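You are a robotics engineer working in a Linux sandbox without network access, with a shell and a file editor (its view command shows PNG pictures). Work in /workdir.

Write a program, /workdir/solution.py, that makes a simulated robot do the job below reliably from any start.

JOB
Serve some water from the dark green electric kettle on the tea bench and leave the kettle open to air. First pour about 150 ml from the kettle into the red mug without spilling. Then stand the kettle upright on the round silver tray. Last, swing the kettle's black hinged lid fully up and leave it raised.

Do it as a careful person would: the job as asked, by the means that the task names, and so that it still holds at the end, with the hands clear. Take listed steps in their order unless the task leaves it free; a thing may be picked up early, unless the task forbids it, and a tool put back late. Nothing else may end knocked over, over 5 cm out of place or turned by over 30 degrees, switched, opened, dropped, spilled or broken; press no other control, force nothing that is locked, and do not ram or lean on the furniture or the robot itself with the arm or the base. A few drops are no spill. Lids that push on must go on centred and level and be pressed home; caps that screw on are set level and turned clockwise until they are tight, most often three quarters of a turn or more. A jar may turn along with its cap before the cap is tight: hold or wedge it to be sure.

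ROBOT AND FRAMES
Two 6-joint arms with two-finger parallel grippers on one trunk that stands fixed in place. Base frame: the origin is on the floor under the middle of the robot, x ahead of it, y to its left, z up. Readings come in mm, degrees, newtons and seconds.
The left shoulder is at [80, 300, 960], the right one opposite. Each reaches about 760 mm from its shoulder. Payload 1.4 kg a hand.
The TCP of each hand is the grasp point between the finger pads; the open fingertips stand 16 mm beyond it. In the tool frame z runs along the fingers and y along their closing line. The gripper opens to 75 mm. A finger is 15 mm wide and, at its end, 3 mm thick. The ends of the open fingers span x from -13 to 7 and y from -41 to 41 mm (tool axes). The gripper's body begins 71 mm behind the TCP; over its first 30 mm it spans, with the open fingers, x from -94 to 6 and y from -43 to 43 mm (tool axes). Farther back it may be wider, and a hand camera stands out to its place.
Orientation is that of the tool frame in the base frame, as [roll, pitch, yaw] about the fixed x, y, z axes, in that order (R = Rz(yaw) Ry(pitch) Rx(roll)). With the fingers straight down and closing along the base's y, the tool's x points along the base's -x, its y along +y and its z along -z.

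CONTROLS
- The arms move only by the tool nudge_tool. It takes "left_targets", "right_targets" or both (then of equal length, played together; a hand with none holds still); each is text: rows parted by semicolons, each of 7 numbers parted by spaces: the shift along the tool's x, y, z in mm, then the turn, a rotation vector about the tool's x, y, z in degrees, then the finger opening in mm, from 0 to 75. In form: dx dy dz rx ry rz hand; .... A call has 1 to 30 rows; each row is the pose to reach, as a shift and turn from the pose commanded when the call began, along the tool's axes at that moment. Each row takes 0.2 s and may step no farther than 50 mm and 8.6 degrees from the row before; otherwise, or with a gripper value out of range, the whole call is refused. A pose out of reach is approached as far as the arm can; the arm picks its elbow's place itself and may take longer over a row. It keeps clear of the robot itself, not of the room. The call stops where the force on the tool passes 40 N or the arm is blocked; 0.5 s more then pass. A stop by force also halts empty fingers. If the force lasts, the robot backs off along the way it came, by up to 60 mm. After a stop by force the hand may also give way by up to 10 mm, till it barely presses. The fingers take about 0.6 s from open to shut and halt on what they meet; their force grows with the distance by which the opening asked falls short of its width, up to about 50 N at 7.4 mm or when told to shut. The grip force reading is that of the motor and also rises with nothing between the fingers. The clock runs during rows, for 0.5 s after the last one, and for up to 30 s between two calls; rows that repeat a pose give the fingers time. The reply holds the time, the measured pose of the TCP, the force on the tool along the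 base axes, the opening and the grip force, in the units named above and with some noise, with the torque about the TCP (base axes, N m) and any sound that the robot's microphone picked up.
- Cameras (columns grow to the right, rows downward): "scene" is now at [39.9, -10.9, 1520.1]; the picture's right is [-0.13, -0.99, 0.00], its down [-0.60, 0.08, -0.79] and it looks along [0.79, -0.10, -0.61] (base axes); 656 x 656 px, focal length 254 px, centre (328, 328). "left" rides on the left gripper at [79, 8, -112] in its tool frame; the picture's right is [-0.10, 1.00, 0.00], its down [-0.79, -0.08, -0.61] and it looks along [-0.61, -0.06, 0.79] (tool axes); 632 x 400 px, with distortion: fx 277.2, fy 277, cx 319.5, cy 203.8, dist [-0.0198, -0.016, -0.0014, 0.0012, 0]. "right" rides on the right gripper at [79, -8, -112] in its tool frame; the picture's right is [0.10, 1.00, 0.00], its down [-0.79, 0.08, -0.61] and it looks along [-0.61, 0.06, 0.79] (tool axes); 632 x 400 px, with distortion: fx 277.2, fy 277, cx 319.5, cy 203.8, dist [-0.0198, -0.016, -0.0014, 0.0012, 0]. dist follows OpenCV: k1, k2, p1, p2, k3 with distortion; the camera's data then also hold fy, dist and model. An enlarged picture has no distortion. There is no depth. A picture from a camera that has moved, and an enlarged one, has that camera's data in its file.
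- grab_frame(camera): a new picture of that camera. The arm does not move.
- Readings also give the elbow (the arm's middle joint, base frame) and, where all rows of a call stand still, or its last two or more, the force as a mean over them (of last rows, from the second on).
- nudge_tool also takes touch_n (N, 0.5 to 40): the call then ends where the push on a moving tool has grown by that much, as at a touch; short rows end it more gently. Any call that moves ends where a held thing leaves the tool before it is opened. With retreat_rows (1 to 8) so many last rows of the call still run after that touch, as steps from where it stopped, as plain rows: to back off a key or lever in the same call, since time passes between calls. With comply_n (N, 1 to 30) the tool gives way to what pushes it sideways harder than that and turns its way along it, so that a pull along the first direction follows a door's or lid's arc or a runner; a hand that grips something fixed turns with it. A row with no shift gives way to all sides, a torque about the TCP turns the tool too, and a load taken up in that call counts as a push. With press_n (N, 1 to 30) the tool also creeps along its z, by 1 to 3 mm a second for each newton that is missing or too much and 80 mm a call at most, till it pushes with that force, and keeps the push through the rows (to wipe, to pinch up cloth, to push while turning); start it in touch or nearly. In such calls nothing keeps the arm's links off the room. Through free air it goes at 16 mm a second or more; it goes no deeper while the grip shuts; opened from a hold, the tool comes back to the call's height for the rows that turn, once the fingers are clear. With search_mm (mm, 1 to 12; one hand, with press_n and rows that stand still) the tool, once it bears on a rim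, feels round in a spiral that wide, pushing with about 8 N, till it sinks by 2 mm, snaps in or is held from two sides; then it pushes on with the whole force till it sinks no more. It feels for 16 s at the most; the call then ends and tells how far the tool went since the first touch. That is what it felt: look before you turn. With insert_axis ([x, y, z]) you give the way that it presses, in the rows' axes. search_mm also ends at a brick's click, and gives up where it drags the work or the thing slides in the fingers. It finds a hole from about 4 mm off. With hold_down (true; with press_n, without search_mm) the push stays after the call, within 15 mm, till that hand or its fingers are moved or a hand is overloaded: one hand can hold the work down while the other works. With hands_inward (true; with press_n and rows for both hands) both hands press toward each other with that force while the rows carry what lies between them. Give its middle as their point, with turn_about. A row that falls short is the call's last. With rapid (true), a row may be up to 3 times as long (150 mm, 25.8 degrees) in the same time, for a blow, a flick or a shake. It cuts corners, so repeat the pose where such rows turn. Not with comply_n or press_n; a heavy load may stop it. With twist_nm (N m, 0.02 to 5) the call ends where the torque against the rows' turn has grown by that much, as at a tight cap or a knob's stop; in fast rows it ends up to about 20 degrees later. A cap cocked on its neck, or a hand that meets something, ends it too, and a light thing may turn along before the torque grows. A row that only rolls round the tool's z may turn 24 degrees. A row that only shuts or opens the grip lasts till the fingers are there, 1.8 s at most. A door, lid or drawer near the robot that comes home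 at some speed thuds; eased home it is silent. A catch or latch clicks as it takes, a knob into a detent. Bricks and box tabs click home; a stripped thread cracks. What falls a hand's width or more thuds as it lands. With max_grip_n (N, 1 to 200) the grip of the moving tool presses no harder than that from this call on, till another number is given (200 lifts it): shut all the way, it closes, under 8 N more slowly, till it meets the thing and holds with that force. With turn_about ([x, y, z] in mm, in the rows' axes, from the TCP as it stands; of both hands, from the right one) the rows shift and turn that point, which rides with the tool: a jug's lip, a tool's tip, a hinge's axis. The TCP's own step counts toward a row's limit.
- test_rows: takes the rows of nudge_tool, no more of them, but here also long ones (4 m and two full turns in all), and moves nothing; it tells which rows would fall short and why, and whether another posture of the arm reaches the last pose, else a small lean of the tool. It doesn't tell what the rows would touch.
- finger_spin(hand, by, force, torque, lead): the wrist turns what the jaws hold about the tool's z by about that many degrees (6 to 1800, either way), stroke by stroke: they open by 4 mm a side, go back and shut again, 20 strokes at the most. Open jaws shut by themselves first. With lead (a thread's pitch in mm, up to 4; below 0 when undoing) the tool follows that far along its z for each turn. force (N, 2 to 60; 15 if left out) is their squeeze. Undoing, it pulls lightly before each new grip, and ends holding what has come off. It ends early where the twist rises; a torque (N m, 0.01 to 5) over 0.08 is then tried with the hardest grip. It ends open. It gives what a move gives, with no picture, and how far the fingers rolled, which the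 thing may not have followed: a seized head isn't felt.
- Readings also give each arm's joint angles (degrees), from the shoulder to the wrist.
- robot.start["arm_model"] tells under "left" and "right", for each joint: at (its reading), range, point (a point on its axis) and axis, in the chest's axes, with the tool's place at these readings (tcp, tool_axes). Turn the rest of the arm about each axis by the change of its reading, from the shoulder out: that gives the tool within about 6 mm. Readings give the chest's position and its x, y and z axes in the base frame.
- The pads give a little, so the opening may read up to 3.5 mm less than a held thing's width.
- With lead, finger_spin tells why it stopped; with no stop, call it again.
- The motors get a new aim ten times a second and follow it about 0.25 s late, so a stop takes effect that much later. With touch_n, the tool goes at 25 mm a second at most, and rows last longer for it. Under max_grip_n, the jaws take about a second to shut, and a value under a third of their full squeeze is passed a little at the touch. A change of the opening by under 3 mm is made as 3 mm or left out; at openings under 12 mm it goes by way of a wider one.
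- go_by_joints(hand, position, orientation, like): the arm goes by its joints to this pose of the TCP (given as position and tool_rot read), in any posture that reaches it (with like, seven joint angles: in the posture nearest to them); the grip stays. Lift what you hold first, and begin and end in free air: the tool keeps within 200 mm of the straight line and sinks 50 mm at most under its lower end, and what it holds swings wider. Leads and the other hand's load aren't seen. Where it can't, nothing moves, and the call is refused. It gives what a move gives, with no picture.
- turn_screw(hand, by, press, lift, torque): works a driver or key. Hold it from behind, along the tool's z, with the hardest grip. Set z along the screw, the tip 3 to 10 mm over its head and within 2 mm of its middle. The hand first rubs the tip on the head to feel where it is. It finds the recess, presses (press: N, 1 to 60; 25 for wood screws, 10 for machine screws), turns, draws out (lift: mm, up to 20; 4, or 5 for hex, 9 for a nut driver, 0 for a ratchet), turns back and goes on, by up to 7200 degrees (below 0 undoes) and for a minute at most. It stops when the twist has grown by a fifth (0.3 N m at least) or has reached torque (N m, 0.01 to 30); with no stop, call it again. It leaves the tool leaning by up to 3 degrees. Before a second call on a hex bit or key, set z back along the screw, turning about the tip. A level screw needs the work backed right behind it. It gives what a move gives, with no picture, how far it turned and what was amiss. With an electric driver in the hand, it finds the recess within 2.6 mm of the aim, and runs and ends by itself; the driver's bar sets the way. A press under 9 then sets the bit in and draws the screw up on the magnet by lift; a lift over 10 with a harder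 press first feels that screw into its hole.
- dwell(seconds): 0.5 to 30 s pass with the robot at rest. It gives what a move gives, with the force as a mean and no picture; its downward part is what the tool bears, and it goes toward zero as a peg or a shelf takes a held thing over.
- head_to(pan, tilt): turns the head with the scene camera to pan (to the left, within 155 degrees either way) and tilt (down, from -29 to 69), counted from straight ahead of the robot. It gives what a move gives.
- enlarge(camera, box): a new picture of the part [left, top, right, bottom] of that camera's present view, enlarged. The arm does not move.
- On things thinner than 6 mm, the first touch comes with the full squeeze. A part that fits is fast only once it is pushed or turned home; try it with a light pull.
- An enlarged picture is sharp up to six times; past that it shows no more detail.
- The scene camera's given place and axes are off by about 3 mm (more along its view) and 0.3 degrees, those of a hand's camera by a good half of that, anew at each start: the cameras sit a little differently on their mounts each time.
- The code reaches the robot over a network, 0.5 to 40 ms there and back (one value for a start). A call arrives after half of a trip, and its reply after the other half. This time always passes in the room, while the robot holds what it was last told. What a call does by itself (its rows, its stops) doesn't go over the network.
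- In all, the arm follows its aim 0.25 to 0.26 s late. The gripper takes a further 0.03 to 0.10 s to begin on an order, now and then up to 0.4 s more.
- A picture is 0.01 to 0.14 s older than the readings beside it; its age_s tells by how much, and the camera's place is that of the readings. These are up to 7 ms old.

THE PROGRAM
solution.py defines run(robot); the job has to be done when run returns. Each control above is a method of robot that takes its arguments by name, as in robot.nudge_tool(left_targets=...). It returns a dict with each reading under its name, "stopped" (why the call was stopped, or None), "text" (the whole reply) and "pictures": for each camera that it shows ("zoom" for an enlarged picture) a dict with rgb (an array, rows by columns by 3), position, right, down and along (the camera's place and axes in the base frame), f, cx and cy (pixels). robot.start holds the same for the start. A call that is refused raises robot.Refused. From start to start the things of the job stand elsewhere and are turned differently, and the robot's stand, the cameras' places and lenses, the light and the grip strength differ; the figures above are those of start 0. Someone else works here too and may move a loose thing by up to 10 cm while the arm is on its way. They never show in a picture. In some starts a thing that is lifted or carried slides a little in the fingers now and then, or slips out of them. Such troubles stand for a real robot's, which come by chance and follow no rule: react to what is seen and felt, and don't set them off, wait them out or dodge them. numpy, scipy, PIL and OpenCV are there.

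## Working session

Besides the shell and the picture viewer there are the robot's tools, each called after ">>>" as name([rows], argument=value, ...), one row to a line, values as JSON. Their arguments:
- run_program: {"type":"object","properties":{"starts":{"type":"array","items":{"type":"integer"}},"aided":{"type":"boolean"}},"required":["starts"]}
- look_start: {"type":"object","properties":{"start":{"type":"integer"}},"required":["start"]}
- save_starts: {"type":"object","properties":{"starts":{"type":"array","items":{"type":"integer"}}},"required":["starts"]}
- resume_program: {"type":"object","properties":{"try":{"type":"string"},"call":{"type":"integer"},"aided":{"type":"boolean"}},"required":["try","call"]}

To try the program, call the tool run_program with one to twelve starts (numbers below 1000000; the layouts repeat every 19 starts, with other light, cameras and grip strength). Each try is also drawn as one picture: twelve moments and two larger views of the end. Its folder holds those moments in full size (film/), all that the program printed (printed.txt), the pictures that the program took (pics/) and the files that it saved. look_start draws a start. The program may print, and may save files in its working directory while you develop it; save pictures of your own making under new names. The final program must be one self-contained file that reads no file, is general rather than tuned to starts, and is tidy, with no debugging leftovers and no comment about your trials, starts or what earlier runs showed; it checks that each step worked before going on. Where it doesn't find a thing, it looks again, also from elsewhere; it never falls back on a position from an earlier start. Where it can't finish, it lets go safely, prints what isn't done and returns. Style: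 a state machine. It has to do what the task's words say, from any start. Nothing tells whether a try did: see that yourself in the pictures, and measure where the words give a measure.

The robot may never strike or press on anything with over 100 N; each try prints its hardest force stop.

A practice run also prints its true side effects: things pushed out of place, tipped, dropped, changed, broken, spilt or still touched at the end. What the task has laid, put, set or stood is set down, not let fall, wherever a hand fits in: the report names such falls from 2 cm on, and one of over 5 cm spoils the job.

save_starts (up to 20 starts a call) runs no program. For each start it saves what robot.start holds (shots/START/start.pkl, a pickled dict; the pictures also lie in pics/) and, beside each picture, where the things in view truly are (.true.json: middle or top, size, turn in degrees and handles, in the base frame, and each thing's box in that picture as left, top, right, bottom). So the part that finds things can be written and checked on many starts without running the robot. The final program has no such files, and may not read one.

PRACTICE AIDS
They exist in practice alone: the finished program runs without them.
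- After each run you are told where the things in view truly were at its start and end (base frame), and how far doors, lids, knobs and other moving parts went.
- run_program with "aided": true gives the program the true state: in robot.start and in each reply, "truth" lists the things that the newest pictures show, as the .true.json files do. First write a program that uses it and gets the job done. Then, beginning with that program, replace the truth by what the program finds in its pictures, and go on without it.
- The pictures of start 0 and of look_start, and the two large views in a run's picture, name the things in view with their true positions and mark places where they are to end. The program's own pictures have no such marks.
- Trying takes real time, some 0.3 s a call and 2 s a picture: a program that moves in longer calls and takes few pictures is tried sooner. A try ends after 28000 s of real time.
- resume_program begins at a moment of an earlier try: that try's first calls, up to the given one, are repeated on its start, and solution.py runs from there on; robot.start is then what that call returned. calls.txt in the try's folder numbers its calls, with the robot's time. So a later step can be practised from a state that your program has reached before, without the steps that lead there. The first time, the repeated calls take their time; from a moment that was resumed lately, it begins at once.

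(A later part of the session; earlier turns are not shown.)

>>> run_program(starts=[212,231,250,230,221,235], aided=true)

```text
start 212: the program ran to its end; ended at 357 s after 217 calls; force stops 0; side effects: none; picture: runs/054_start212/film.png
truly, at the start (base frame, mm): kettle middle [595.0, 215.0, 1018.0], turned -179.0 degrees; mug middle [638.0, -206.0, 969.0], turned -165.0 degrees; serving tray top [611.0, -8.0, 922.0], turned 88.0 degrees; kettle lid middle [623.0, 214.0, 1119.0], turned to -0.0 degrees (shut 0.0, open 82.0); kettle switch middle [569.0, 311.0, 942.0], turned to -0.0 degrees (shut 0.0, open 14.0); tokens drawer middle [628.0, -230.0, 764.0], slid to 0.0 (shut 0.0, open 336.0); spoons drawer middle [628.0, 221.0, 764.0], slid to 0.0 (shut 0.0, open 336.0); serving tray middle [611.0, -8.0, 930.0], turned 88.0 degrees
truly, at the end (base frame, mm): kettle middle [596.0, -34.0, 1022.0], turned -119.0 degrees; mug middle [638.0, -206.0, 969.0], turned -165.0 degrees; serving tray top [611.0, -8.0, 922.0], turned 88.0 degrees; kettle lid middle [586.0, -53.0, 1180.0], turned to 82.0 degrees (shut 0.0, open 82.0)
truly, parts that move: kettle lid turns from 0 (shut) to 82 (open) degrees: -0 at the start, -0 to 82 on the way, 82 at the end; kettle switch turns from 0 (shut) to 14 (open) degrees: -0 at the start, -0 to -0 on the way, 0 at the end; tokens drawer slides from 0 (shut) to 336 (open) mm: 0 at the start, 0 to 0 on the way, 0 at the end; spoons drawer slides from 0 (shut) to 336 (open) mm: 0 at the start, 0 to 0 on the way, 0 at the end; mill crank turns from 0 (shut) to 360 (open) degrees: -0 at the start, -0 to -0 on the way, -0 at the end; sugar plunger slides from 0 (shut) to 12 (open) mm: -0 at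 the start, -0 to -0 on the way, -0 at the end; tea plunger slides from 0 (shut) to 12 (open) mm: -0 at the start, -0 to -0 on the way, -0 at the end; coffee plunger slides from 0 (shut) to 12 (open) mm: -0 at the start, -0 to -0 on the way, -0 at the end
Done: about 142 ml poured.

start 231: the program ran to its end; ended at 395 s after 245 calls; force stops 0; side effects: none; picture: runs/054_start231/film.png
truly, at the start (base frame, mm): kettle middle [595.0, 215.0, 1018.0], turned -179.0 degrees; mug middle [638.0, -206.0, 969.0], turned -165.0 degrees; serving tray top [611.0, -8.0, 922.0], turned 88.0 degrees; kettle lid middle [623.0, 214.0, 1119.0], turned to -0.0 degrees (shut 0.0, open 82.0); kettle switch middle [569.0, 311.0, 942.0], turned to -0.0 degrees (shut 0.0, open 14.0); tokens drawer middle [628.0, -230.0, 764.0], slid to 0.0 (shut 0.0, open 336.0); spoons drawer middle [628.0, 221.0, 764.0], slid to 0.0 (shut 0.0, open 336.0); serving tray middle [611.0, -8.0, 930.0], turned 88.0 degrees
truly, at the end (base frame, mm): kettle middle [600.0, -33.0, 1022.0], turned -123.0 degrees; mug middle [638.0, -206.0, 969.0], turned -165.0 degrees; serving tray top [611.0, -9.0, 922.0], turned 87.0 degrees; kettle lid middle [589.0, -51.0, 1180.0], turned to 82.0 degrees (shut 0.0, open 82.0)
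truly, parts that move: kettle lid turns from 0 (shut) to 82 (open) degrees: -0 at the start, -0 to 82 on the way, 82 at the end; kettle switch turns from 0 (shut) to 14 (open) degrees: -0 at the start, -0 to -0 on the way, 0 at the end; tokens drawer slides from 0 (shut) to 336 (open) mm: 0 at the start, 0 to 0 on the way, 0 at the end; spoons drawer slides from 0 (shut) to 336 (open) mm: 0 at the start, 0 to 0 on the way, 0 at the end; mill crank turns from 0 (shut) to 360 (open) degrees: -0 at the start, -0 to -0 on the way, -0 at the end; sugar plunger slides from 0 (shut) to 12 (open) mm: -0 at the start, -0 to -0 on the way, -0 at the end; tea plunger slides from 0 (shut) to 12 (open) mm: -0 at the start, -0 to -0 on the way, -0 at the end; coffee plunger slides from 0 (shut) to 12 (open) mm: -0 at the start, -0 to -0 on the way, -0 at the end
Trouble in turn: stopped in row 1 (right hand): the arm was blocked; the commanded pose is now the measured one
Done: about 146 ml poured.

start 250: the program ran to its end; ended at 382 s after 230 calls; force stops 0; side effects: none; picture: runs/054_start250/film.png
truly, at the start (base frame, mm): kettle middle [595.0, 215.0, 1018.0], turned -179.0 degrees; mug middle [638.0, -206.0, 969.0], turned -165.0 degrees; serving tray top [611.0, -8.0, 922.0], turned 88.0 degrees; kettle lid middle [623.0, 214.0, 1119.0], turned to -0.0 degrees (shut 0.0, open 82.0); kettle switch middle [569.0, 311.0, 942.0], turned to -0.0 degrees (shut 0.0, open 14.0); tokens drawer middle [628.0, -230.0, 764.0], slid to 0.0 (shut 0.0, open 336.0); spoons drawer middle [628.0, 221.0, 764.0], slid to 0.0 (shut 0.0, open 336.0); serving tray middle [611.0, -8.0, 930.0], turned 88.0 degrees
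truly, at the end (base frame, mm): kettle middle [598.0, -41.0, 1022.0], turned -116.0 degrees; mug middle [638.0, -206.0, 969.0], turned -165.0 degrees; serving tray top [611.0, -9.0, 922.0], turned 87.0 degrees; kettle lid middle [589.0, -61.0, 1180.0], turned to 82.0 degrees (shut 0.0, open 82.0)
truly, parts that move: kettle lid turns from 0 (shut) to 82 (open) degrees: -0 at the start, -0 to 82 on the way, 82 at the end; kettle switch turns from 0 (shut) to 14 (open) degrees: -0 at the start, -0 to -0 on the way, 0 at the end; tokens drawer slides from 0 (shut) to 336 (open) mm: 0 at the start, 0 to 0 on the way, 0 at the end; spoons drawer slides from 0 (shut) to 336 (open) mm: 0 at the start, 0 to 0 on the way, 0 at the end; sugar plunger slides from 0 (shut) to 12 (open) mm: -0 at the start, -0 to -0 on the way, -0 at the end; tea plunger slides from 0 (shut) to 12 (open) mm: -0 at the start, -0 to -0 on the way, -0 at the end; coffee plunger slides from 0 (shut) to 12 (open) mm: -0 at the start, -0 to -0 on the way, -0 at the end
Done: about 154 ml poured.

start 230: the program ran to its end; ended at 318 s after 196 calls; force stops 0; side effects: none; picture: runs/054_start230/film.png
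truly, at the start (base frame, mm): kettle middle [568.0, 227.0, 1018.0], turned -88.0 degrees; mug middle [620.0, -337.0, 969.0], turned -106.0 degrees; serving tray top [572.0, -102.0, 922.0], turned 88.0 degrees; kettle lid middle [568.0, 255.0, 1119.0], turned to -0.0 degrees (shut 0.0, open 82.0); kettle switch middle [472.0, 200.0, 942.0], turned to -0.0 degrees (shut 0.0, open 14.0); serving tray middle [572.0, -102.0, 930.0], turned 88.0 degrees; tokens drawer middle [628.0, -330.0, 764.0], slid to 0.0 (shut 0.0, open 336.0); spoons drawer middle [628.0, 121.0, 764.0], slid to 0.0 (shut 0.0, open 336.0)
truly, at the end (base frame, mm): kettle middle [547.0, -131.0, 1022.0], turned -125.0 degrees; mug middle [620.0, -337.0, 969.0], turned -106.0 degrees; kettle lid middle [535.0, -149.0, 1180.0], turned to 81.8 degrees (shut 0.0, open 82.0)
truly, parts that move: kettle lid turns from 0 (shut) to 82 (open) degrees: -0 at the start, -0 to 81.8 on the way, 81.8 at the end; kettle switch turns from 0 (shut) to 14 (open) degrees: -0 at the start, -0 to -0 on the way, 0 at the end; tokens drawer slides from 0 (shut) to 336 (open) mm: 0 at the start, 0 to 0 on the way, 0 at the end; spoons drawer slides from 0 (shut) to 336 (open) mm: 0 at the start, 0 to 0 on the way, 0 at the end; coffee plate dial turns from 0 (shut) to 160 (open) degrees: 0 at the start, 0 to 0 on the way, 0 at the end
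Done: about 154 ml poured.

start 221: the program ran to its end; ended at 537 s after 325 calls; force stops 0; side effects: none; picture: runs/054_start221/film.png
truly, at the start (base frame, mm): kettle middle [568.0, 186.0, 1018.0], turned 176.0 degrees; mug middle [605.0, -427.0, 969.0], turned -124.0 degrees; serving tray top [610.0, -148.0, 922.0], turned 178.0 degrees; kettle lid middle [596.0, 184.0, 1119.0], turned to -0.0 degrees (shut 0.0, open 82.0); kettle switch middle [550.0, 284.0, 942.0], turned to -0.0 degrees (shut 0.0, open 14.0); serving tray middle [610.0, -148.0, 930.0], turned 178.0 degrees; tokens drawer middle [628.0, -430.0, 764.0], slid to 0.0 (shut 0.0, open 336.0); spoons drawer middle [628.0, 21.0, 764.0], slid to 0.0 (shut 0.0, open 336.0)
truly, at the end (base frame, mm): kettle middle [572.0, -167.0, 1022.0], turned -153.0 degrees; mug middle [605.0, -427.0, 969.0], turned -124.0 degrees; kettle lid middle [553.0, -177.0, 1180.0], turned to 81.8 degrees (shut 0.0, open 82.0)
truly, parts that move: kettle lid turns from 0 (shut) to 82 (open) degrees: -0 at the start, -0 to 82 on the way, 81.8 at the end; kettle switch turns from 0 (shut) to 14 (open) degrees: -0 at the start, -0 to -0 on the way, 0 at the end; tokens drawer slides from 0 (shut) to 336 (open) mm: 0 at the start, 0 to 0 on the way, 0 at the end; spoons drawer slides from 0 (shut) to 336 (open) mm: 0 at the start, 0 to 0 on the way, 0 at the end; gas knob turns from 0 (shut) to 160 (open) degrees: 0 at the start, 0 to 0 on the way, 0 at the end; coffee plate dial turns from 0 (shut) to 160 (open) degrees: 0 at the start, 0 to 0 on the way, 0 at the end; sugar plunger slides from 0 (shut) to 12 (open) mm: -0 at the start, -0 to -0 on the way, -0 at the end; coffee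 plunger slides from 0 (shut) to 12 (open) mm: -0 at the start, -0 to -0 on the way, -0 at the end
Trouble in swing: the lid does not rise
Trouble in unlatch: stopped in row 12 (left hand): the arm was blocked; the commanded pose is now the measured one
Done: about 142 ml poured.

start 235: the program ran to its end; ended at 350 s after 212 calls; force stops 0; side effects: none; picture: runs/054_start235/film.png
truly, at the start (base frame, mm): kettle middle [525.0, 274.0, 1018.0], turned -178.0 degrees; mug middle [599.0, -282.0, 969.0], turned 17.0 degrees; serving tray top [650.0, -60.0, 922.0], turned 0.0 degrees; kettle lid middle [553.0, 274.0, 1119.0], turned to -0.0 degrees (shut 0.0, open 82.0); kettle switch middle [497.0, 370.0, 942.0], turned to -0.0 degrees (shut 0.0, open 14.0); tokens drawer middle [628.0, -330.0, 764.0], slid to 0.0 (shut 0.0, open 336.0); spoons drawer middle [628.0, 121.0, 764.0], slid to 0.0 (shut 0.0, open 336.0); saucer middle [770.0, 280.0, 928.0], turned -115.0 degrees; serving tray middle [650.0, -60.0, 930.0], turned 0.0 degrees
truly, at the end (base frame, mm): kettle middle [612.0, -79.0, 1022.0], turned -127.0 degrees; mug middle [599.0, -282.0, 969.0], turned 17.0 degrees; kettle lid middle [600.0, -97.0, 1180.0], turned to 81.8 degrees (shut 0.0, open 82.0)
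truly, parts that move: kettle lid turns from 0 (shut) to 82 (open) degrees: -0 at the start, -0 to 82 on the way, 81.8 at the end; kettle switch turns from 0 (shut) to 14 (open) degrees: -0 at the start, -0 to -0 on the way, 0 at the end; tokens drawer slides from 0 (shut) to 336 (open) mm: 0 at the start, 0 to 0 on the way, 0 at the end; spoons drawer slides from 0 (shut) to 336 (open) mm: 0 at the start, 0 to 0 on the way, 0 at the end; sugar plunger slides from 0 (shut) to 12 (open) mm: -0 at the start, -0 to -0 on the way, -0 at the end; coffee plunger slides from 0 (shut) to 12 (open) mm: -0 at the start, -0 to -0 on the way, -0 at the end; tea plunger slides from 0 (shut) to 12 (open) mm: -0 at the start, -0 to -0 on the way, -0 at the end
Done: about 146 ml poured.
```

```bash
cd /workdir && ./sm 054 | cut -c1-200; echo; grep -n -B22 -A14 STOPPED runs/054_start231/log.txt | sed -E 's/ +/ /g; s/\[ /[/g' | cut -c1-215
```

```text
054_start212 L3 turn take carr aim pour plac unla swin | pours 20 tilt 92.5 -18..-11 -2..3 121..149 | tugs 2 | minfit 0.50@53 find_mug |  217 353.4 end trueK [609.5 -8.8 923.7] yaw -119 lean 0.3 lid 8
054_start221 L12 turn take carr aim pour plac unla swin reco unla reco unla swin | pours 21 tilt 95.0 -23..-17 4..11 126..144 | tugs 8 | minfit 0.29@53 find_mug |  325 533.5 end trueK [ 598.3 -153.8 9
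054_start230 L2 take carr aim pour plac unla swin | pours 22 tilt 93.2 -19..-13 -3..1 124..146 | tugs 1 | minfit 0.64@29 find_mug |  196 314.7 end trueK [ 563.7 -107.1 923.7] yaw -125 lean 0.2 lid 81.
054_start231 L3 turn turn reco take carr aim pour plac unla swin | pours 21 tilt 93.8 -18..-11 -2..2 122..144 | tugs 2 | minfit 0.46@76 find_mug |  245 391.5 end trueK [615.7 -8.7 923.9] yaw -123 lean
054_start235 L7 turn take carr aim pour plac unla swin | pours 20 tilt 92.2 -14..-10 -3..1 126..155 | tugs 1 | minfit 0.49@53 find_mug |  212 346.5 end trueK [629.3 -55.9 923.9] yaw -127 lean 0.1 lid 
054_start250 L3 turn turn take carr aim pour plac unla swin | pours 20 tilt 92.5 -16..-12 -5..-1 124..148 | tugs 1 | minfit 0.51@75 find_mug |  230 379.1 end trueK [610.6 -15. 923.9] yaw -116 lean 0.1

28- 24 44.3 mv left pos [231.2 501.5 1128.5] err [1.7 -0.5 0.5] dq [-0.6 0.3 -0.3 0.1 0.5 -0.4] lag 2 w 36.0 F 0 load [0. 0. 0.] 
29- 24 44.3 == survey trueK [579.2 181.9 920. ] yaw -118 lean 0.0 lid -0.0
30- 27 45.3 fit kettle_near body 79/100 ev89 [575.9 177.8 925.1] moved 28/0.4 
31- 27 45.3 NEAR [582. 180.9 918.4] vs true [2.8 -0.9 -1.6] [-0.1 0.6 -0.2] False
32- 28 45.3 fit find_mug mug 89/100 ev104 [649.2 -203.5 926.8] moved 13/0.5 vs true [-7.6 -2.5 6.8]
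33- 29 45.3 fit find_tray tray 97/100 ev112 [610.5 -13.6 921.6] moved 3/0.5 
34- 29 45.3 == turn trueK [579.2 181.9 920. ] yaw -118 lean 0.0 lid -0.0
35- 30 51.7 mv right pos [457.1 27.2 1092.4] err [-0.8 -2.3 -2.2] dq [-0.2 -0.2 0.3 0.5 0.2 0.3] lag 4 w 52.0 F 0 load [0. 0. 0.] 
36- 31 52.4 mv right pos [457.5 28.9 1093.5] err [-0.4 -0.6 -1.1] dq [-0. -0. 0.1 0.2 -0. -0. ] lag 3 w 52.0 F 0 load [0. 0. 0.] 
37- 32 52.4 fit line_up kettle 77/100 ev92 [583.4 191.9 940. ] moved 24/1.9 vs true [0.4 7.9 16.2] [0.8 1.7 -0.3]
38- 32 52.4 correct right bias [1. -0.5 -0.9 -0.9 -0.7 0.2]
39- 33 55.4 mv right pos [487.7 50.2 1058.4] err [-3.1 0.2 -0.2] dq [0.3 -0.4 0.3 0.4 -0.2 -0. ] lag 4 w 52.0 F 0 load [0. 0. 0.] 
40- 34 56.1 mv right pos [488.9 50.8 1060.2] err [-1.8 0.8 1.6] dq [0.2 -0.3 0.1 0.1 -0. -0. ] lag 4 w 52.0 F 0 load [0. 0. 0.] 
41- 35 56.8 mv right pos [491.2 49.4 1059.5] err [0.5 -0.6 0.9] dq [-0.1 -0.1 0.1 -0.2 0.1 -0. ] lag 4 w 52.0 F 0 load [0. 0. 0.] 
42- 36 56.8 fit line_up kettle 86/100 ev96 [582.9 173.9 919.5] moved 7/1.5 vs true [0.5 -4.8 0.7] [0.5 -0.6 -1.5]
43- 36 56.8 correct right bias [1.4 -1.2 -0.7 0. -2.3 0.1]
44- 37 59.3 mv right pos [532.4 75.6 1044.7] err [2.2 0.9 2. ] dq [-0.2 0.2 0. -1.1 0.3 -0. ] lag 3 w 52.0 F 0 load [0. 0. 0.] trueK [579.2 181.9 920. ] yaw -118 lean 0.0 lid -0.0
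45- 38 60.0 mv right pos [531.2 75.9 1044.6] err [1. 1.2 1.9] dq [0. 0.1 0. -0.8 -0.1 -0. ] lag 4 w 52.0 F 0 load [0. 0. 0.] trueK [579.2 181.9 920. ] yaw -118 lean 0.0 lid -0.0
46- 39 60.8 mv right pos [530.8 73.6 1041.2] err [0.6 -1.1 -1.5] dq [-0.2 0.1 -0.2 0.5 0.1 0.1] lag 1 w 52.0 F 0 load [0. 0. 0.] trueK [579.2 181.9 920. ] yaw -118 lean 0.0 lid -0.0
47- 40 62.3 fingers 0.0 right pos [529.5 75. 1040.8] err [-0.6 0.3 -1.9] dq [-0.1 0.1 -0.2 0.6 0.4 0.1] lag 2 w 22.0 F 52 load [0. 0. 0.] trueK [578.3 181.5 920. ] yaw -117 lean 0.0 lid -0.0
48- 41 63.0 mv right pos [529.6 75.2 1041.1] err [0.1 0.2 0.4] dq [0. 0. 0. -0.1 0. 0.1] lag 0 w 22.0 F 52 load [0. 0. 0.] trueK [578.3 181.5 920. ] yaw -117 lean 0.0 lid -0.0
49- 42 66.3 mv right pos [537. 78.9 1048.4] err [12.6 -14.1 5.8] dq [-0.8 -0.8 0.9 -1.5 -3.7 0.5] lag 61 w 21.8 F 53 load [0. 0. 4.3] trueK [568.6 184.5 922. ] yaw -107 lean 1.5 lid -0.0
50: 43 67.7 STOPPED stopped in row 1 (right hand): the arm was blocked; the commanded pose is now the measured one
51- 43 67.7 == recover trueK [559.1 193.6 920. ] yaw -105 lean 0.1 lid -0.0
52- 44 68.4 mv right pos [531.6 83.2 1040.7] err [0. 0. 0.] dq [0. 0. 0. 0. 0. 0.] lag 1 w 21.8 F 53 load [0. 0. 0.] trueK [559.1 193.6 920. ] yaw -105 lean 0.1 lid -0.0
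53- 45 69.9 fingers 36.0 right pos [531.2 83.6 1040.7] err [-0.4 0.4 0. ] dq [0. 0. 0. 0. 0.2 0. ] lag 1 w 35.8 F 0 load [0. 0. 0.] trueK [559.1 193.6 920. ] yaw -105 lean 0.1 lid -0.0
54- 46 72.6 mv right pos [480.7 21.5 1097.6] err [2.2 4.8 4.4] dq [0. 0.5 -0. -2.3 0.8 0.4] lag 7 w 35.8 F 0 load [0. 0. 0.] 
55- 47 73.3 mv left pos [231.2 501.5 1126.9] err [1.7 -0.4 -1.1] dq [-0.6 0.3 -0.1 0.1 0.5 -0.4] lag 2 w 36.0 F 0 load [0. 0. 0.] 
56- 48 77.7 mv right pos [240.5 -503.7 1121.6] err [11. -1.7 -6.4] dq [0.9 0.7 2.4 -4. 0.8 1.1] lag 13 w 35.8 F 0 load [0. 0. 0.] 
57- 48 77.7 == survey trueK [559.3 193.3 920. ] yaw -105 lean 0.0 lid -0.0
58- 51 78.7 fit kettle_near body 78/100 ev88 [556.8 189.6 923.6] moved 27/0.5 
59- 51 78.7 NEAR [561.5 192. 918.6] vs true [2.2 -1.2 -1.4] [0. 0.4 -0.1] False
60- 52 78.7 fit find_mug mug 89/100 ev105 [649. -203.4 926.9] moved 13/0.4 vs true [-7.8 -2.4 6.9]
61- 53 78.7 fit find_tray tray 98/100 ev116 [610. -13.4 922. ] moved 6/0.5 
62- 53 78.7 == take trueK [559.3 193.3 920. ] yaw -105 lean 0.0 lid -0.0
63- 54 85.9 mv right pos [434.4 82.9 1236.4] err [-2.3 -3. 4.3] dq [-0.1 -1.3 1.9 -2.2 0.9 -0.7] lag 5 w 51.8 F 0 load [0. 0. 0.] 
64- 55 87.8 mv right pos [455.8 91.5 1082.7] err [-0.1 -0.5 8.2] dq [-0.1 -1.1 1.3 -3.2 1.1 -1.7] lag 8 w 51.8 F 0 load [0. 0. 0.] 
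```

```bash
cd /workdir && awk '/== place/{f=1} f' runs/054_start221/log.txt | sed -E 's/ +/ /g; s/\[ /[/g; s/dq \[[^]]*\] //g' | grep -v "correct\|find_mug\|find_tray\|kettle_near" | cut -c1-260 | head -135
```

```text
 124 212.4 == place trueK [390.7 -456. 1022. ] yaw -158 lean 49.0 lid -0.0
 127 218.6 mv right pos [517.1 -348.4 1246.8] err [-6.6 -4.6 10.2] lag 58 w 21.0 F 59 load [0. 0. 9.1] trueK [564.9 -254.8 1101.3] yaw -137 lean 12.5 lid None
 128 219.3 mv right pos [521.1 -345.9 1240.5] err [-2.6 -2. 3.9] lag 57 w 21.0 F 59 load [0. 0. 9.1] trueK [567.9 -252.6 1095. ] yaw -136 lean 12.7 lid None
 129 220.0 mv right pos [521.9 -344.8 1239.6] err [-1.8 -1. 3.1] lag 56 w 21.0 F 59 load [0. 0. 9.1] trueK [568.1 -250.3 1093.4] yaw -136 lean 12.9 lid None
 130 220.0 fit check_load kettle 91/100 ev157 [574.2 -250.7 1090.7] moved 9/1.1 vs true [5.3 -2.3 -3.6] [0.2 0.8 0.5]
 133 226.8 mv right pos [541.9 -263.5 1042.8] err [-1.2 1.1 -6.3] lag 2 w 21.0 F 59 load [0. 0. 0.] trueK [597.6 -143. 924.1] yaw -126 lean 0.1 lid -0.0
 134 228.1 fingers 23.0 right pos [541.7 -263.7 1043.2] err [-1.3 0.9 -6. ] lag 2 w 22.8 F 0 load [0. 0. 0.] trueK [597.6 -143. 924.1] yaw -126 lean 0.1 lid -0.0
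 135 228.8 mv right pos [541.7 -263.7 1043.2] err [-1.3 0.9 -6. ] lag 2 w 22.8 F 0 load [0. 0. 0.] trueK [597.6 -143. 924.1] yaw -126 lean 0.1 lid -0.0
 136 229.5 mv right pos [541.8 -264.5 1042.9] err [0.1 -0.8 -0.3] lag 1 w 22.8 F 0 load [0. 0. 0.] trueK [597.6 -143. 924.1] yaw -126 lean 0.1 lid -0.0
 137 231.0 fingers 36.0 right pos [541.8 -264.5 1042.9] err [0.1 -0.8 -0.3] lag 1 w 36.0 F 0 load [0. 0. 0.] trueK [597.6 -143. 924.1] yaw -126 lean 0.1 lid -0.0
 138 233.9 mv right pos [462. -190.8 1067.7] err [3. 0.4 -3.8] lag 5 w 36.0 F 0 load [0. 0. 0.] 
 139 236.0 mv right pos [457.3 -190.3 1194.7] err [1. 1. -6.8] lag 7 w 36.0 F 0 load [0. 0. 0.] 
 140 239.3 mv right pos [231.3 -501.9 1132.1] err [1.8 0.1 4.1] lag 4 w 36.0 F 0 load [0. 0. 0.] 
 140 239.3 == survey trueK [596.9 -143.3 923.9] yaw -125 lean 0.1 lid -0.0
 143 240.4 NEAR [599.7 -143.2 924.7] vs true [2.8 0.1 0.7] [0.6 0.4 -0.4] False
 145 240.4 == unlatch trueK [596.9 -143.3 923.9] yaw -125 lean 0.1 lid -0.0
 146 247.2 mv left pos [510.6 -59. 1084.9] err [-1.8 3.2 -0.4] lag 4 w 51.8 F 0 load [0. 0. 0.] 
 147 247.9 mv left pos [511.7 -61.2 1084.2] err [-0.7 1. -1.2] lag 4 w 51.8 F 0 load [0. 0. 0.] 
 148 247.9 fit line_up kettle 74/100 ev86 [593. -149.5 914.9] moved 13/2.4 vs true [-0.2 -4.3 -5. ] [-1.6 -1.9 -0.5]
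 149 251.7 mv left pos [569.7 -104.7 1151.8] err [-1.3 -0.1 5.9] lag 6 w 51.8 F 0 load [0. 0. 0.] 
 150 252.4 mv left pos [570.5 -105.2 1147.7] err [-0.6 -0.6 1.8] lag 6 w 51.8 F 0 load [0. 0. 0.] 
 151 252.4 fit line_up kettle 83/100 ev72 [597.9 -139.6 921.1] moved 5/1.4 vs true [3.8 2.9 -1.4] [-0.6 -0.7 0.9]
 152 254.7 mv left pos [607.6 -134.6 1147.2] err [-2.2 -2. 1.1] lag 8 w 51.8 F 0 load [0. 0. 0.] trueK [597.6 -143. 924.1] yaw -126 lean 0.1 lid -0.0
 153 255.4 mv left pos [609.4 -133.2 1147.8] err [-0.4 -0.6 1.7] lag 8 w 51.8 F 0 load [0. 0. 0.] trueK [597.6 -143. 924.1] yaw -126 lean 0.1 lid -0.0
 154 258.2 mv right pos [431.7 -287.5 1088.5] err [-1.5 -1.6 -4. ] lag 4 w 51.8 F 0 load [0. 0. 0.] 
 155 259.8 mv right pos [455. -220.6 1076.3] err [-2.5 -4.1 -3.5] lag 6 w 51.8 F 0 load [0. 0. 0.] 
 156 260.5 mv right pos [457.3 -216.9 1079.8] err [-0.3 -0.3 0. ] lag 5 w 51.8 F 0 load [0. 0. 0.] 
 157 260.5 fit line_up kettle 85/100 ev104 [587.8 -134.5 918.2] moved 16/4.9 vs true [3.6 5.4 -1.5] [-4. -2.3 1.8]
 158 263.2 mv right pos [493.8 -228.2 1048.4] err [-0.3 2.6 2. ] lag 2 w 51.8 F 0 load [0. 0. 0.] 
 159 263.9 mv right pos [494.5 -229.4 1046.3] err [0.4 1.5 -0.1] lag 3 w 51.8 F 0 load [0. 0. 0.] 
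 160 263.9 fit line_up kettle 80/100 ev98 [598.7 -150.9 924.7] moved 8/1.5 vs true [-0.6 -6.5 0.9] [-0.6 -0.1 -1.6]
 161 266.4 mv right pos [537.2 -246.9 1035. ] err [-0.8 1.1 1.6] lag 3 w 51.8 F 0 load [0. 0. 0.] trueK [597.6 -143. 924.1] yaw -126 lean 0.1 lid -0.0
 162 267.1 mv right pos [537.9 -247.3 1031.8] err [-0.2 0.7 -1.6] lag 3 w 51.8 F 0 load [0. 0. 0.] trueK [597.6 -143. 924.1] yaw -126 lean 0.1 lid -0.0
 163 268.8 fingers 31.0 right pos [538.2 -248.9 1032.2] err [0.2 -0.9 -1.3] lag 3 w 30.8 F 0 load [0. 0. 0.] trueK [597.6 -142.7 924. ] yaw -126 lean 0.1 lid -0.0
 164 269.5 mv right pos [549.1 -253.7 1028. ] err [-0.9 -1.1 -3. ] lag 5 w 30.8 F 0 load [0. 0. 0.] trueK [597.6 -142.7 924. ] yaw -126 lean 0.1 lid -0.0
 165 270.2 mv right pos [549.5 -253. 1029.7] err [-0.4 -0.3 -1.4] lag 5 w 30.8 F 0 load [0. 0. 0.] trueK [597.6 -142.7 924. ] yaw -126 lean 0.1 lid -0.0
 166 271.8 fingers 0.0 right pos [550.4 -252.8 1031.9] err [0.5 -0.2 0.9] lag 3 w 20.6 F 59 load [0. 0. 0.] trueK [607.4 -143.7 926.1] yaw -132 lean 1.7 lid -0.0
 167 272.5 mv right pos [550.3 -253.2 1032. ] err [-0.1 -0.3 0. ] lag 0 w 20.6 F 59 load [0. 0. 0.] trueK [607.4 -143.7 926.1] yaw -132 lean 1.7 lid -0.0
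 168 274.0 fingers 0.0 left pos [611.6 -130.7 1147.1] err [1.8 1.9 1. ] lag 8 w 22.8 F 59 load [0. 0. 0.] trueK [607.5 -143.8 926. ] yaw -132 lean 1.6 lid -0.0
 169 274.7 mv left pos [611. -131.5 1147.9] err [-0.6 -0.7 0.9] lag 2 w 22.8 F 59 load [0. 0. 0.] trueK [607.5 -143.8 926. ] yaw -132 lean 1.6 lid -0.0
 170 280.4 TUG left pos [606. -135.4 1177.3] err [-5.6 -4.6 30.2] lag 14 w 21.3 F 60 load [0. 0. 0.] right pos [549.9 -253.8 1032.7] err [-0.5 -1. 0.8] lag 5 w 20.6 F 58 load [0. 0. 0.] trueK [608. -146. 926.3] yaw -132 lean 1.4 lid 21.4
 171 282.5 mv left pos [606.8 -134.6 1172.9] err [-4.7 -3.8 17.8] lag 18 w 21.3 F 59 load [0. 0. 0.] trueK [607.5 -146.3 925.6] yaw -132 lean 1.6 lid 18.9
 172 283.4 mv left pos [606.5 -134.9 1173.7] err [-0.3 -0.3 0.9] lag 1 w 21.3 F 60 load [0. 0. 0.] trueK [607.6 -146.4 925.4] yaw -132 lean 1.6 lid 18.6
 173 284.9 fingers 36.0 left pos [606.5 -134.9 1173.7] err [-0.3 -0.3 0.9] lag 1 w 36.4 F 0 load [0. 0. 0.] trueK [607.4 -146.3 925.6] yaw -132 lean 1.6 lid 2.9
 174 287.4 mv left pos [539.7 -84.6 1182. ] err [3.4 -1.1 -7.7] lag 8 w 36.4 F 0 load [0. 0. 0.] 
 175 288.1 mv right pos [549.7 -253.2 1032.3] err [-0.3 0.7 -0.4] lag 1 w 20.6 F 58 load [0. 0. 0.] trueK [607.7 -146.2 925.2] yaw -132 lean 1.4 lid 2.9
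 176 289.7 fingers 36.0 right pos [549.6 -252.9 1031.9] err [-0.3 0.9 -0.8] lag 1 w 35.7 F 0 load [0. 0. 0.] trueK [608.8 -146.2 924.1] yaw -131 lean 0.1 lid 2.9
 177 292.6 mv right pos [460.2 -218. 1077.7] err [2.7 -0.6 -3.4] lag 4 w 35.7 F 0 load [0. 0. 0.] 
 178 297.5 mv left pos [230.9 502.4 1132. ] err [1.4 0.4 3.9] lag 5 w 36.4 F 0 load [0. 0. 0.] 
 179 299.1 mv right pos [441.2 -220.4 1103.5] err [1.2 1. 0.3] lag 1 w 35.7 F 0 load [0. 0. 0.] 
 180 302.0 mv right pos [231.7 -501.4 1133.3] err [2.2 0.6 5.3] lag 6 w 35.7 F 0 load [0. 0. 0.] 
 180 302.0 == survey trueK [608.1 -146.3 924. ] yaw -131 lean 0.2 lid 2.9
 183 303.0 NEAR [610.7 -146.8 925.5] vs true [2.6 -0.6 1.6] [0.8 0.4 -0.3] lid 2
 185 303.0 == swing trueK [608.1 -146.3 924. ] yaw -131 lean 0.2 lid 2.9
 186 311.7 mv left pos [537. -55.6 1081.3] err [-0.5 4.2 -0.1] lag 5 w 51.4 F 0 load [0. 0. 0.] 
 187 312.4 mv left pos [537.4 -58.9 1081.9] err [-0.1 0.9 0.5] lag 4 w 51.4 F 0 load [0. 0. 0.] 
 188 312.4 fit line_up kettle 80/100 ev91 [607.3 -145.2 926. ] moved 4/1.5 vs true [-4.3 1.1 0.2] [1.2 0.8 0.2]
 189 316.1 mv left pos [584.3 -106.3 1153.4] err [-1.4 0.4 5.5] lag 7 w 51.4 F 0 load [0. 0. 0.] 
 190 316.8 mv left pos [585.1 -107.9 1149. ] err [-0.6 -1.2 1.1] lag 6 w 51.4 F 0 load [0. 0. 0.] 
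 191 316.8 fit line_up kettle 79/100 ev69 [612.8 -149.7 924.7] moved 4/0.4 vs true [4.5 -3.2 1.2] [-0.3 -0.2 -0.3]
 192 319.2 mv left pos [619.9 -138.8 1154.4] err [-1. -0.5 2.2] lag 8 w 51.4 F 0 load [0. 0. 0.] trueK [608.8 -146.2 924.1] yaw -131 lean 0.1 lid 2.9
 193 319.9 mv left pos [620.1 -139. 1154. ] err [-0.8 -0.7 1.8] lag 8 w 51.4 F 0 load [0. 0. 0.] trueK [608.8 -146.2 924.1] yaw -131 lean 0.1 lid 2.9
 194 320.6 mv left pos [621.3 -138.1 1153.3] err [0.4 0.1 1.1] lag 9 w 51.4 F 0 load [0. 0. 0.] trueK [608.8 -146.2 924.1] yaw -131 lean 0.1 lid 2.9
 195 322.2 fingers 0.0 left pos [621.1 -138.3 1153.3] err [0.2 -0.1 1.1] lag 9 w 21.3 F 59 load [0. 0. 0.] trueK [608.8 -146.2 924.1] yaw -131 lean 0.1 lid 2.9
 196 322.9 mv left pos [621.1 -138.3 1153.3] err [0. 0. 0.] lag 1 w 21.3 F 59 load [0. 0. 0.] trueK [608.8 -146.2 924.1] yaw -131 lean 0.1 lid 2.9
 197 324.6 mv left pos [616.9 -141.8 1167.5] err [0.7 2. -0.2] lag 2 w 21.3 F 59 load [0. 0. 0.] trueK [608.5 -145.6 924.1] yaw -131 lean 0.2 lid 13.6
 198 324.6 fit lid_in_hand kettle 80/100 ev39 [605.8 -140.1 924.6] moved 8/1.2 vs true [-2.2 5.7 1. ] [-1.3 -0.2 -1.2]
 198 324.6 LID seen 0 trueK [608.5 -145.6 924.1] yaw -131 lean 0.2 lid 13.6
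 198 324.6 == recover trueK [608.5 -145.6 924.1] yaw -131 lean 0.2 lid 13.6
 199 325.8 mv left pos [617.1 -141.6 1167.5] err [0.2 0.2 0. ] lag 1 w 21.3 F 59 load [0. 0. 0.] trueK [608.5 -145.6 924.1] yaw -131 lean 0.2 lid 13.6
 200 327.3 fingers 36.0 left pos [617.1 -141.7 1166.7] err [0.2 0.2 -0.9] lag 1 w 36.4 F 0 load [0. 0. 0.] trueK [608.5 -145.6 924.1] yaw -131 lean 0.2 lid 2.9
 201 329.8 mv left pos [555.7 -86.6 1173.6] err [1.6 -4.4 -8.2] lag 9 w 36.4 F 0 load [0. 0. 0.] 
 202 334.7 mv left pos [230.8 502. 1132.4] err [1.3 -0. 4.3] lag 4 w 36.4 F 0 load [0. 0. 0.] 
 203 335.4 mv right pos [231.3 -501.6 1131.3] err [1.8 0.4 3.3] lag 4 w 35.7 F 0 load [0. 0. 0.] 
 203 335.4 == survey trueK [607.5 -146. 923.5] yaw -131 lean 0.4 lid 2.9
 206 336.4 NEAR [608.8 -145.6 925.7] vs true [1.3 0.4 2.2] [-0.4 0.3 -0.5] lid 2
 208 336.4 == unlatch trueK [607.5 -146. 923.5] yaw -131 lean 0.4 lid 2.9
 209 344.5 mv left pos [528.6 -52.5 1084.9] err [-1. 4.3 -1.6] lag 4 w 52.1 F 0 load [0. 0. 0.] 
 210 345.2 mv left pos [529.8 -54.8 1087.1] err [0.2 2. 0.7] lag 5 w 52.1 F 0 load [0. 0. 0.] 
 211 345.9 mv left pos [529. -58. 1086.6] err [-0.6 -1.3 0.2] lag 4 w 52.1 F 0 load [0. 0. 0.] 
 212 345.9 fit line_up kettle 77/100 ev85 [604.2 -141.2 924.8] moved 6/1.1 vs true [-3.3 4.1 1.1] [0.2 -0. 0.5]
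 213 349.6 mv left pos [582.2 -105.5 1152.9] err [-1.7 -1. 6. ] lag 7 w 52.1 F 0 load [0. 0. 0.] 
 214 350.3 mv left pos [583.3 -106.3 1148.1] err [-0.6 -1.8 1.2] lag 6 w 52.1 F 0 load [0. 0. 0.] 
 215 351.0 mv left pos [584.9 -104.6 1146.1] err [1. -0.1 -0.8] lag 6 w 52.1 F 0 load [0. 0. 0.] 
 216 351.0 fit line_up kettle 80/100 ev71 [612.7 -147.1 923.7] moved 5/1.0 vs true [4.4 -0.9 0.2] [-0.8 -0.1 -1. ]
 217 353.4 mv left pos [619.9 -135.5 1148.7] err [0. 0.6 1.6] lag 8 w 52.1 F 0 load [0. 0. 0.] trueK [608.1 -145.7 923.8] yaw -131 lean 0.2 lid 2.9
 218 356.4 mv right pos [430.5 -238.3 1074.7] err [-1.3 -1.9 -4.3] lag 5 w 51.4 F 0 load [0. 0. 0.] 
 219 357.3 mv right pos [458.6 -207.1 1078.8] err [-1.8 -1.9 -2. ] lag 3 w 51.4 F 0 load [0. 0. 0.] 
 220 358.0 mv right pos [460.3 -206.1 1079.7] err [-0.1 -0.8 -1.1] lag 3 w 51.4 F 0 load [0. 0. 0.] 
 221 358.0 fit line_up kettle 81/100 ev107 [615.7 -136.4 921.9] moved 12/1.1 vs true [4.9 7.7 -4.8] [-0.1 1.3 -0.6]
 222 360.7 mv right pos [495.6 -220.8 1053.4] err [0.1 2.1 6. ] lag 5 w 51.4 F 0 load [0. 0. 0.] 
 223 361.4 mv right pos [495.9 -221.9 1049.7] err [0.4 1. 2.4] lag 5 w 51.4 F 0 load [0. 0. 0.] 
 224 362.1 mv right pos [496.3 -222. 1047.9] err [0.8 0.9 0.5] lag 5 w 51.4 F 0 load [0. 0. 0.] 
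 225 362.1 fit line_up kettle 83/100 ev96 [606. -151.4 926.1] moved 6/1.1 vs true [-3.8 -3.7 2.7] [-0.3 -0.2 -1.5]
 226 364.5 mv right pos [534.1 -245.7 1027.2] err [-3.5 -1.6 -7.2] lag 5 w 51.4 F 0 load [0. 0. 0.] trueK [608.1 -145.7 923.8] yaw -131 lean 0.2 lid 2.9
 227 365.2 mv right pos [537.5 -244.4 1033.9] err [-0.1 -0.3 -0.6] lag 4 w 51.4 F 0 load [0. 0. 0.] trueK [608.1 -145.7 923.8] yaw -131 lean 0.2 lid 2.9
 228 366.8 fingers 31.0 right pos [537.5 -245.7 1034.4] err [-0.1 -1.6 -0.1] lag 4 w 30.4 F 0 load [0. 0. 0.] trueK [608.7 -145.2 924. ] yaw -131 lean 0.0 lid 2.9
 229 367.5 mv right pos [547.9 -250.7 1030.6] err [-1.1 -0.8 -1.4] lag 5 w 30.4 F 0 load [0. 0. 0.] trueK [609. -144.9 924.1] yaw -131 lean 0.1 lid 2.9
 230 369.0 fingers 0.0 right pos [547.6 -252.3 1030.8] err [-1.5 -2.4 -1.3] lag 6 w 20.3 F 59 load [0. 0. 0.] trueK [610.8 -142.8 924.1] yaw -131 lean 0.1 lid 2.9
 231 369.7 mv right pos [547.3 -252.6 1030.5] err [-0.3 -0.3 -0.3] lag 0 w 20.3 F 59 load [0. 0. 0.] trueK [610.8 -142.8 924.1] yaw -131 lean 0.1 lid 2.9
 232 371.2 fingers 0.0 left pos [620. -136.1 1148.5] err [0.1 -0.1 1.4] lag 8 w 21.7 F 59 load [0. 0. 0.] trueK [610.8 -142.8 924.1] yaw -131 lean 0.1 lid 2.9
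 233 371.9 mv left pos [620. -135.6 1150.5] err [-0. 0.5 2.1] lag 1 w 21.7 F 59 load [0. 0. 0.] trueK [610.5 -142.7 924. ] yaw -131 lean 0.1 lid 2.9
 234 377.6 TUG left pos [621.1 -134.5 1157.8] err [1.1 1.6 9.3] lag 26 w 21.7 F 59 load [0. 0. 0.] right pos [547.3 -253.9 1030.9] err [-0.3 -1.6 0.1] lag 4 w 20.3 F 60 load [0. 0. 0.] trueK [610.7 -143.2 924. ] yaw -131 lean 0.0 lid 8.3
 235 377.6 fit lid_in_hand kettle 84/100 ev51 [606.4 -128.6 926.1] moved 17/2.9 vs true [-4.1 11. -0.4] [-2.5 1.1 -1.3]
 235 377.6 LID seen 0 trueK [610.7 -143.2 924. ] yaw -131 lean 0.0 lid 8.3
 236 384.0 TUG left pos [620.8 -134.4 1159. ] err [0.7 1.7 10.5] lag 25 w 21.7 F 59 load [0. 0. 0.] right pos [547.1 -254.1 1030.5] err [-0.5 -1.8 -0.3] lag 4 w 20.3 F 59 load [0. 0. 0.] trueK [610.7 -143.2 924. ] yaw -131 lean 0.0 lid 8.3
 237 384.0 fit lid_in_hand kettle 88/100 ev53 [606.2 -129. 927.1] moved 17/2.7 vs true [-3.3 10.3 0.8] [-2.4 1. -0.9]
 237 384.0 LID seen 0 trueK [610.7 -143.2 924. ] yaw -131 lean 0.0 lid 8.3
 238 390.1 TUG left pos [621. -134.1 1158.6] err [1. 2. 10.1] lag 24 w 21.7 F 59 load [0. 0. 0.] right pos [546.9 -253.2 1030.3] err [-0.7 -0.9 -0.5] lag 4 w 20.3 F 59 load [0. 0. 0.] trueK [610.5 -142.7 924. ] yaw -131 lean 0.1 lid 8.9
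 239 390.1 fit lid_in_hand kettle 87/100 ev53 [606.4 -126.6 925.5] moved 19/3.1 vs true [-3.1 11.6 -1.4] [-2.7 1.2 -1. ]
 239 390.1 LID seen 0 trueK [610.5 -142.7 924. ] yaw -131 lean 0.1 lid 8.9
 240 393.4 STOPPED stopped in row 12 (left hand): the arm was blocked; the commanded pose is now the measured one
 240 393.4 TUG left pos [617.8 -121.3 1162.7] err [0. 0. 0.] lag 0 w 21.7 F 59 load [0. 0. 0.] right pos [551.1 -239.2 1028.7] err [0. 0. 0.] lag 0 w 20.6 F 59 load [0. 0. 0.] trueK [613.3 -122.6 926.5] yaw -129 lean 2.2 lid 8.9
 240 393.4 == recover trueK [613.3 -122.6 926.5] yaw -129 lean 2.2 lid 8.9
 241 394.1 mv left pos [618.3 -125.5 1160.2] err [0.5 -4.2 -2.5] lag 5 w 21.7 F 60 load [0. 0. 0.] trueK [613. -126.7 925.8] yaw -129 lean 1.4 lid 9.6
 242 395.6 fingers 36.0 left pos [618.5 -126.1 1170.9] err [0.7 -4.8 8.1] lag 10 w 35.7 F 0 load [0. 0. 0.] trueK [613. -126.8 925.8] yaw -129 lean 1.4 lid 2.9
 243 398.1 mv left pos [555.7 -72.7 1180.7] err [4.6 -8. -2.6] lag 9 w 35.7 F 0 load [0. 0. 0.] 
 244 398.8 mv right pos [551.1 -242.3 1029.5] err [-0.1 -3.1 0.9] lag 3 w 20.3 F 59 load [0. 0. 0.] trueK [613. -126.8 925.8] yaw -129 lean 1.4 lid 2.9
 245 400.3 fingers 36.0 right pos [549.7 -246.6 1026.1] err [-1.5 -7.3 -2.6] lag 8 w 36.4 F 1 load [0. 0. 0.] trueK [613.7 -126.4 924.1] yaw -129 lean 0.1 lid 2.9
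 246 403.0 mv right pos [460. -206.9 1060.6] err [-0.9 -9.6 -15.1] lag 17 w 36.4 F 0 load [0. 0. 0.] 
 247 407.9 mv left pos [239.8 496.8 1097.7] err [10.3 -5.1 -30.3] lag 32 w 35.7 F 0 load [0. 0. 0.] 
 248 409.6 mv left pos [228.6 501.6 1121.8] err [-0.9 -0.3 -6.2] lag 6 w 35.7 F 0 load [0. 0. 0.] 
 249 411.3 mv right pos [449.2 -212. 1094.5] err [2.1 -5.8 -5.1] lag 8 w 36.4 F 0 load [0. 0. 0.] 
 250 414.4 mv right pos [227.6 -500. 1160.2] err [-1.9 2. 32.2] lag 32 w 36.4 F 0 load [0. 0. 0.] 
 251 416.1 mv right pos [226.2 -502.2 1125.3] err [-3.3 -0.2 -2.7] lag 5 w 36.4 F 0 load [0. 0. 0.] 
 251 416.1 == survey trueK [592.1 -150.4 924. ] yaw -150 lean 0.2 lid 2.9
 254 417.1 NEAR [593.4 -151.7 925.9] vs true [1.2 -1.4 1.9] [0.3 -0.2 -0.4] lid 2
 256 417.1 == unlatch trueK [592.1 -150.4 924. ] yaw -150 lean 0.2 lid 2.9
 257 425.2 mv left pos [548.3 -37.4 1087. ] err [0.2 4.2 0.3] lag 5 w 51.8 F 0 load [0. 0. 0.] 
 258 425.9 mv left pos [547.8 -40.3 1085.4] err [-0.4 1.3 -1.2] lag 5 w 51.8 F 0 load [0. 0. 0.] 
 259 425.9 fit line_up kettle 72/100 ev86 [590.3 -153.9 928.2] moved 4/1.8 vs true [-5.3 -3.4 1.5] [-0.7 1.3 -1.4]
 260 429.6 mv left pos [583.5 -102.1 1150.4] err [-0.1 2.6 3.2] lag 7 w 51.8 F 0 load [0. 0. 0.] 
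 261 430.3 mv left pos [582.8 -105.6 1148.2] err [-0.8 -0.9 1. ] lag 6 w 51.8 F 0 load [0. 0. 0.] 
 262 430.3 fit line_up kettle 85/100 ev71 [592.8 -145.5 923.5] moved 7/0.9 vs true [1.6 3.7 -0. ] [-0.6 -0.2 0.2]
 263 432.6 mv left pos [605.8 -146. 1150.3] err [-1.2 0.4 3. ] lag 8 w 51.8 F 0 load [0. 0. 0.] trueK [592.4 -150.6 923.9] yaw -150 lean 0.1 lid 2.9
```

```bash
cd /workdir && python3 - <<'E'
import cv2,numpy as np,glob
r='runs/054_start221/'
L=[l for l in open(r+'log.txt') if 'LID seen' in l]
for l in L: print(l.strip())
fs=[glob.glob(r+'**/fit_%03d.jpg'%int(l.split()[0]),recursive=True)[0] for l in L]
fs=[fs[0],fs[1],fs[-2],fs[-1]]
ims=[cv2.resize(cv2.imread(f),(948,600)) for f in fs]
cv2.imwrite('/tmp/m.png',np.vstack([np.hstack(ims[:2]),np.hstack(ims[2:])]))
E
grep -h "LID seen" runs/04[1-9]*/log.txt runs/05[3-4]*/log.txt | awk '{printf "%s/%s ", $5,$NF}'; echo; awk '$1>=275' runs/054_start221/log.txt | grep -E "TUG|LID|==" | sed -E 's/ +/ /g; s/\[ /[/g; s/dq \[[^]]*\] //g' | cut -c1-260
```

```text
198 324.6   LID seen 0 trueK [ 608.5 -145.6  924.1] yaw -131 lean 0.2 lid 13.6
235 377.6   LID seen 0 trueK [ 610.7 -143.2  924. ] yaw -131 lean 0.0 lid 8.3
237 384.0   LID seen 0 trueK [ 610.7 -143.2  924. ] yaw -131 lean 0.0 lid 8.3
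239 390.1   LID seen 0 trueK [ 610.5 -142.7  924. ] yaw -131 lean 0.1 lid 8.9
282 458.1   LID seen 0 trueK [ 594.7 -153.   923.8] yaw -152 lean 0.2 lid 8.3
284 464.4   LID seen 0 trueK [ 594.7 -153.1  924.4] yaw -152 lean 0.3 lid 11.4
313 514.8   LID seen 12 trueK [ 595.2 -153.3  924. ] yaw -152 lean 0.0 lid 13.0
15/14.2 4/6.3 15/13.8 0/0.1 16/14.2 2/0.1 15/14.2 3/5.4 16/14.0 15/14.6 16/14.0 1/0.1 15/13.8 0/0.1 15/13.8 15/14.3 15/13.9 15/13.8 2/0.1 16/14.0 0/0.1 0/0.1 15/14.4 15/14.7 2/0.0 1/0.0 15/14.3 2/0.1 14/13.6 0/0.1 0/0.1 16/14.0 15/14.0 15/14.3 7/4.9 15/14.1 2/5.3 15/14.1 15/14.0 15/14.4 2/5.2 15/14.3 1/3.4 3/5.9 15/14.0 7/5.4 16/14.0 1/4.0 16/14.9 1/0.1 14/13.5 2/0.1 15/14.3 0/13.6 0/8.3 0/8.3 0/8.9 0/8.3 0/11.4 12/13.0 15/14.1 1/0.1 15/13.9 8/5.9 16/14.4 15/13.5 
 281 458.1 TUG left pos [609.2 -147. 1157.5] err [0.7 -0.1 8.6] lag 30 w 21.7 F 59 load [0. 0. 0.] right pos [504. -229.4 1030.6] err [-1.1 -1.7 -0.4] lag 4 w 19.9 F 58 load [0. 0. 0.] trueK [594.7 -153. 923.8] yaw -152 lean 0.2 lid 8.3
 282 458.1 LID seen 0 trueK [594.7 -153. 923.8] yaw -152 lean 0.2 lid 8.3
 283 464.4 TUG left pos [608.4 -147.8 1160.7] err [-0. -1. 11.9] lag 28 w 21.7 F 59 load [0. 0. 0.] right pos [503.6 -229.7 1030.5] err [-1.5 -2. -0.5] lag 4 w 19.9 F 59 load [0. 0. 0.] trueK [594.7 -153.1 924.4] yaw -152 lean 0.3 lid 11.4
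 284 464.4 LID seen 0 trueK [594.7 -153.1 924.4] yaw -152 lean 0.3 lid 11.4
 285 470.6 TUG left pos [607. -148. 1163.3] err [-1.5 -1.2 14.4] lag 26 w 21.3 F 59 load [0. 0. 0.] right pos [503.1 -229.4 1029.7] err [-1.9 -1.8 -1.3] lag 3 w 19.9 F 59 load [0. 0. 0.] trueK [594.7 -154.2 923.8] yaw -152 lean 0.2 lid 12.6
 296 493.1 == survey trueK [594.1 -153.2 923.9] yaw -152 lean 0.1 lid 2.9
 301 494.1 == swing trueK [594.1 -153.2 923.9] yaw -152 lean 0.1 lid 2.9
 313 514.8 LID seen 12 trueK [595.2 -153.3 924. ] yaw -152 lean 0.0 lid 13.0
 320 532.4 == survey trueK [598.3 -153.8 923.9] yaw -153 lean 0.1 lid 81.8
```

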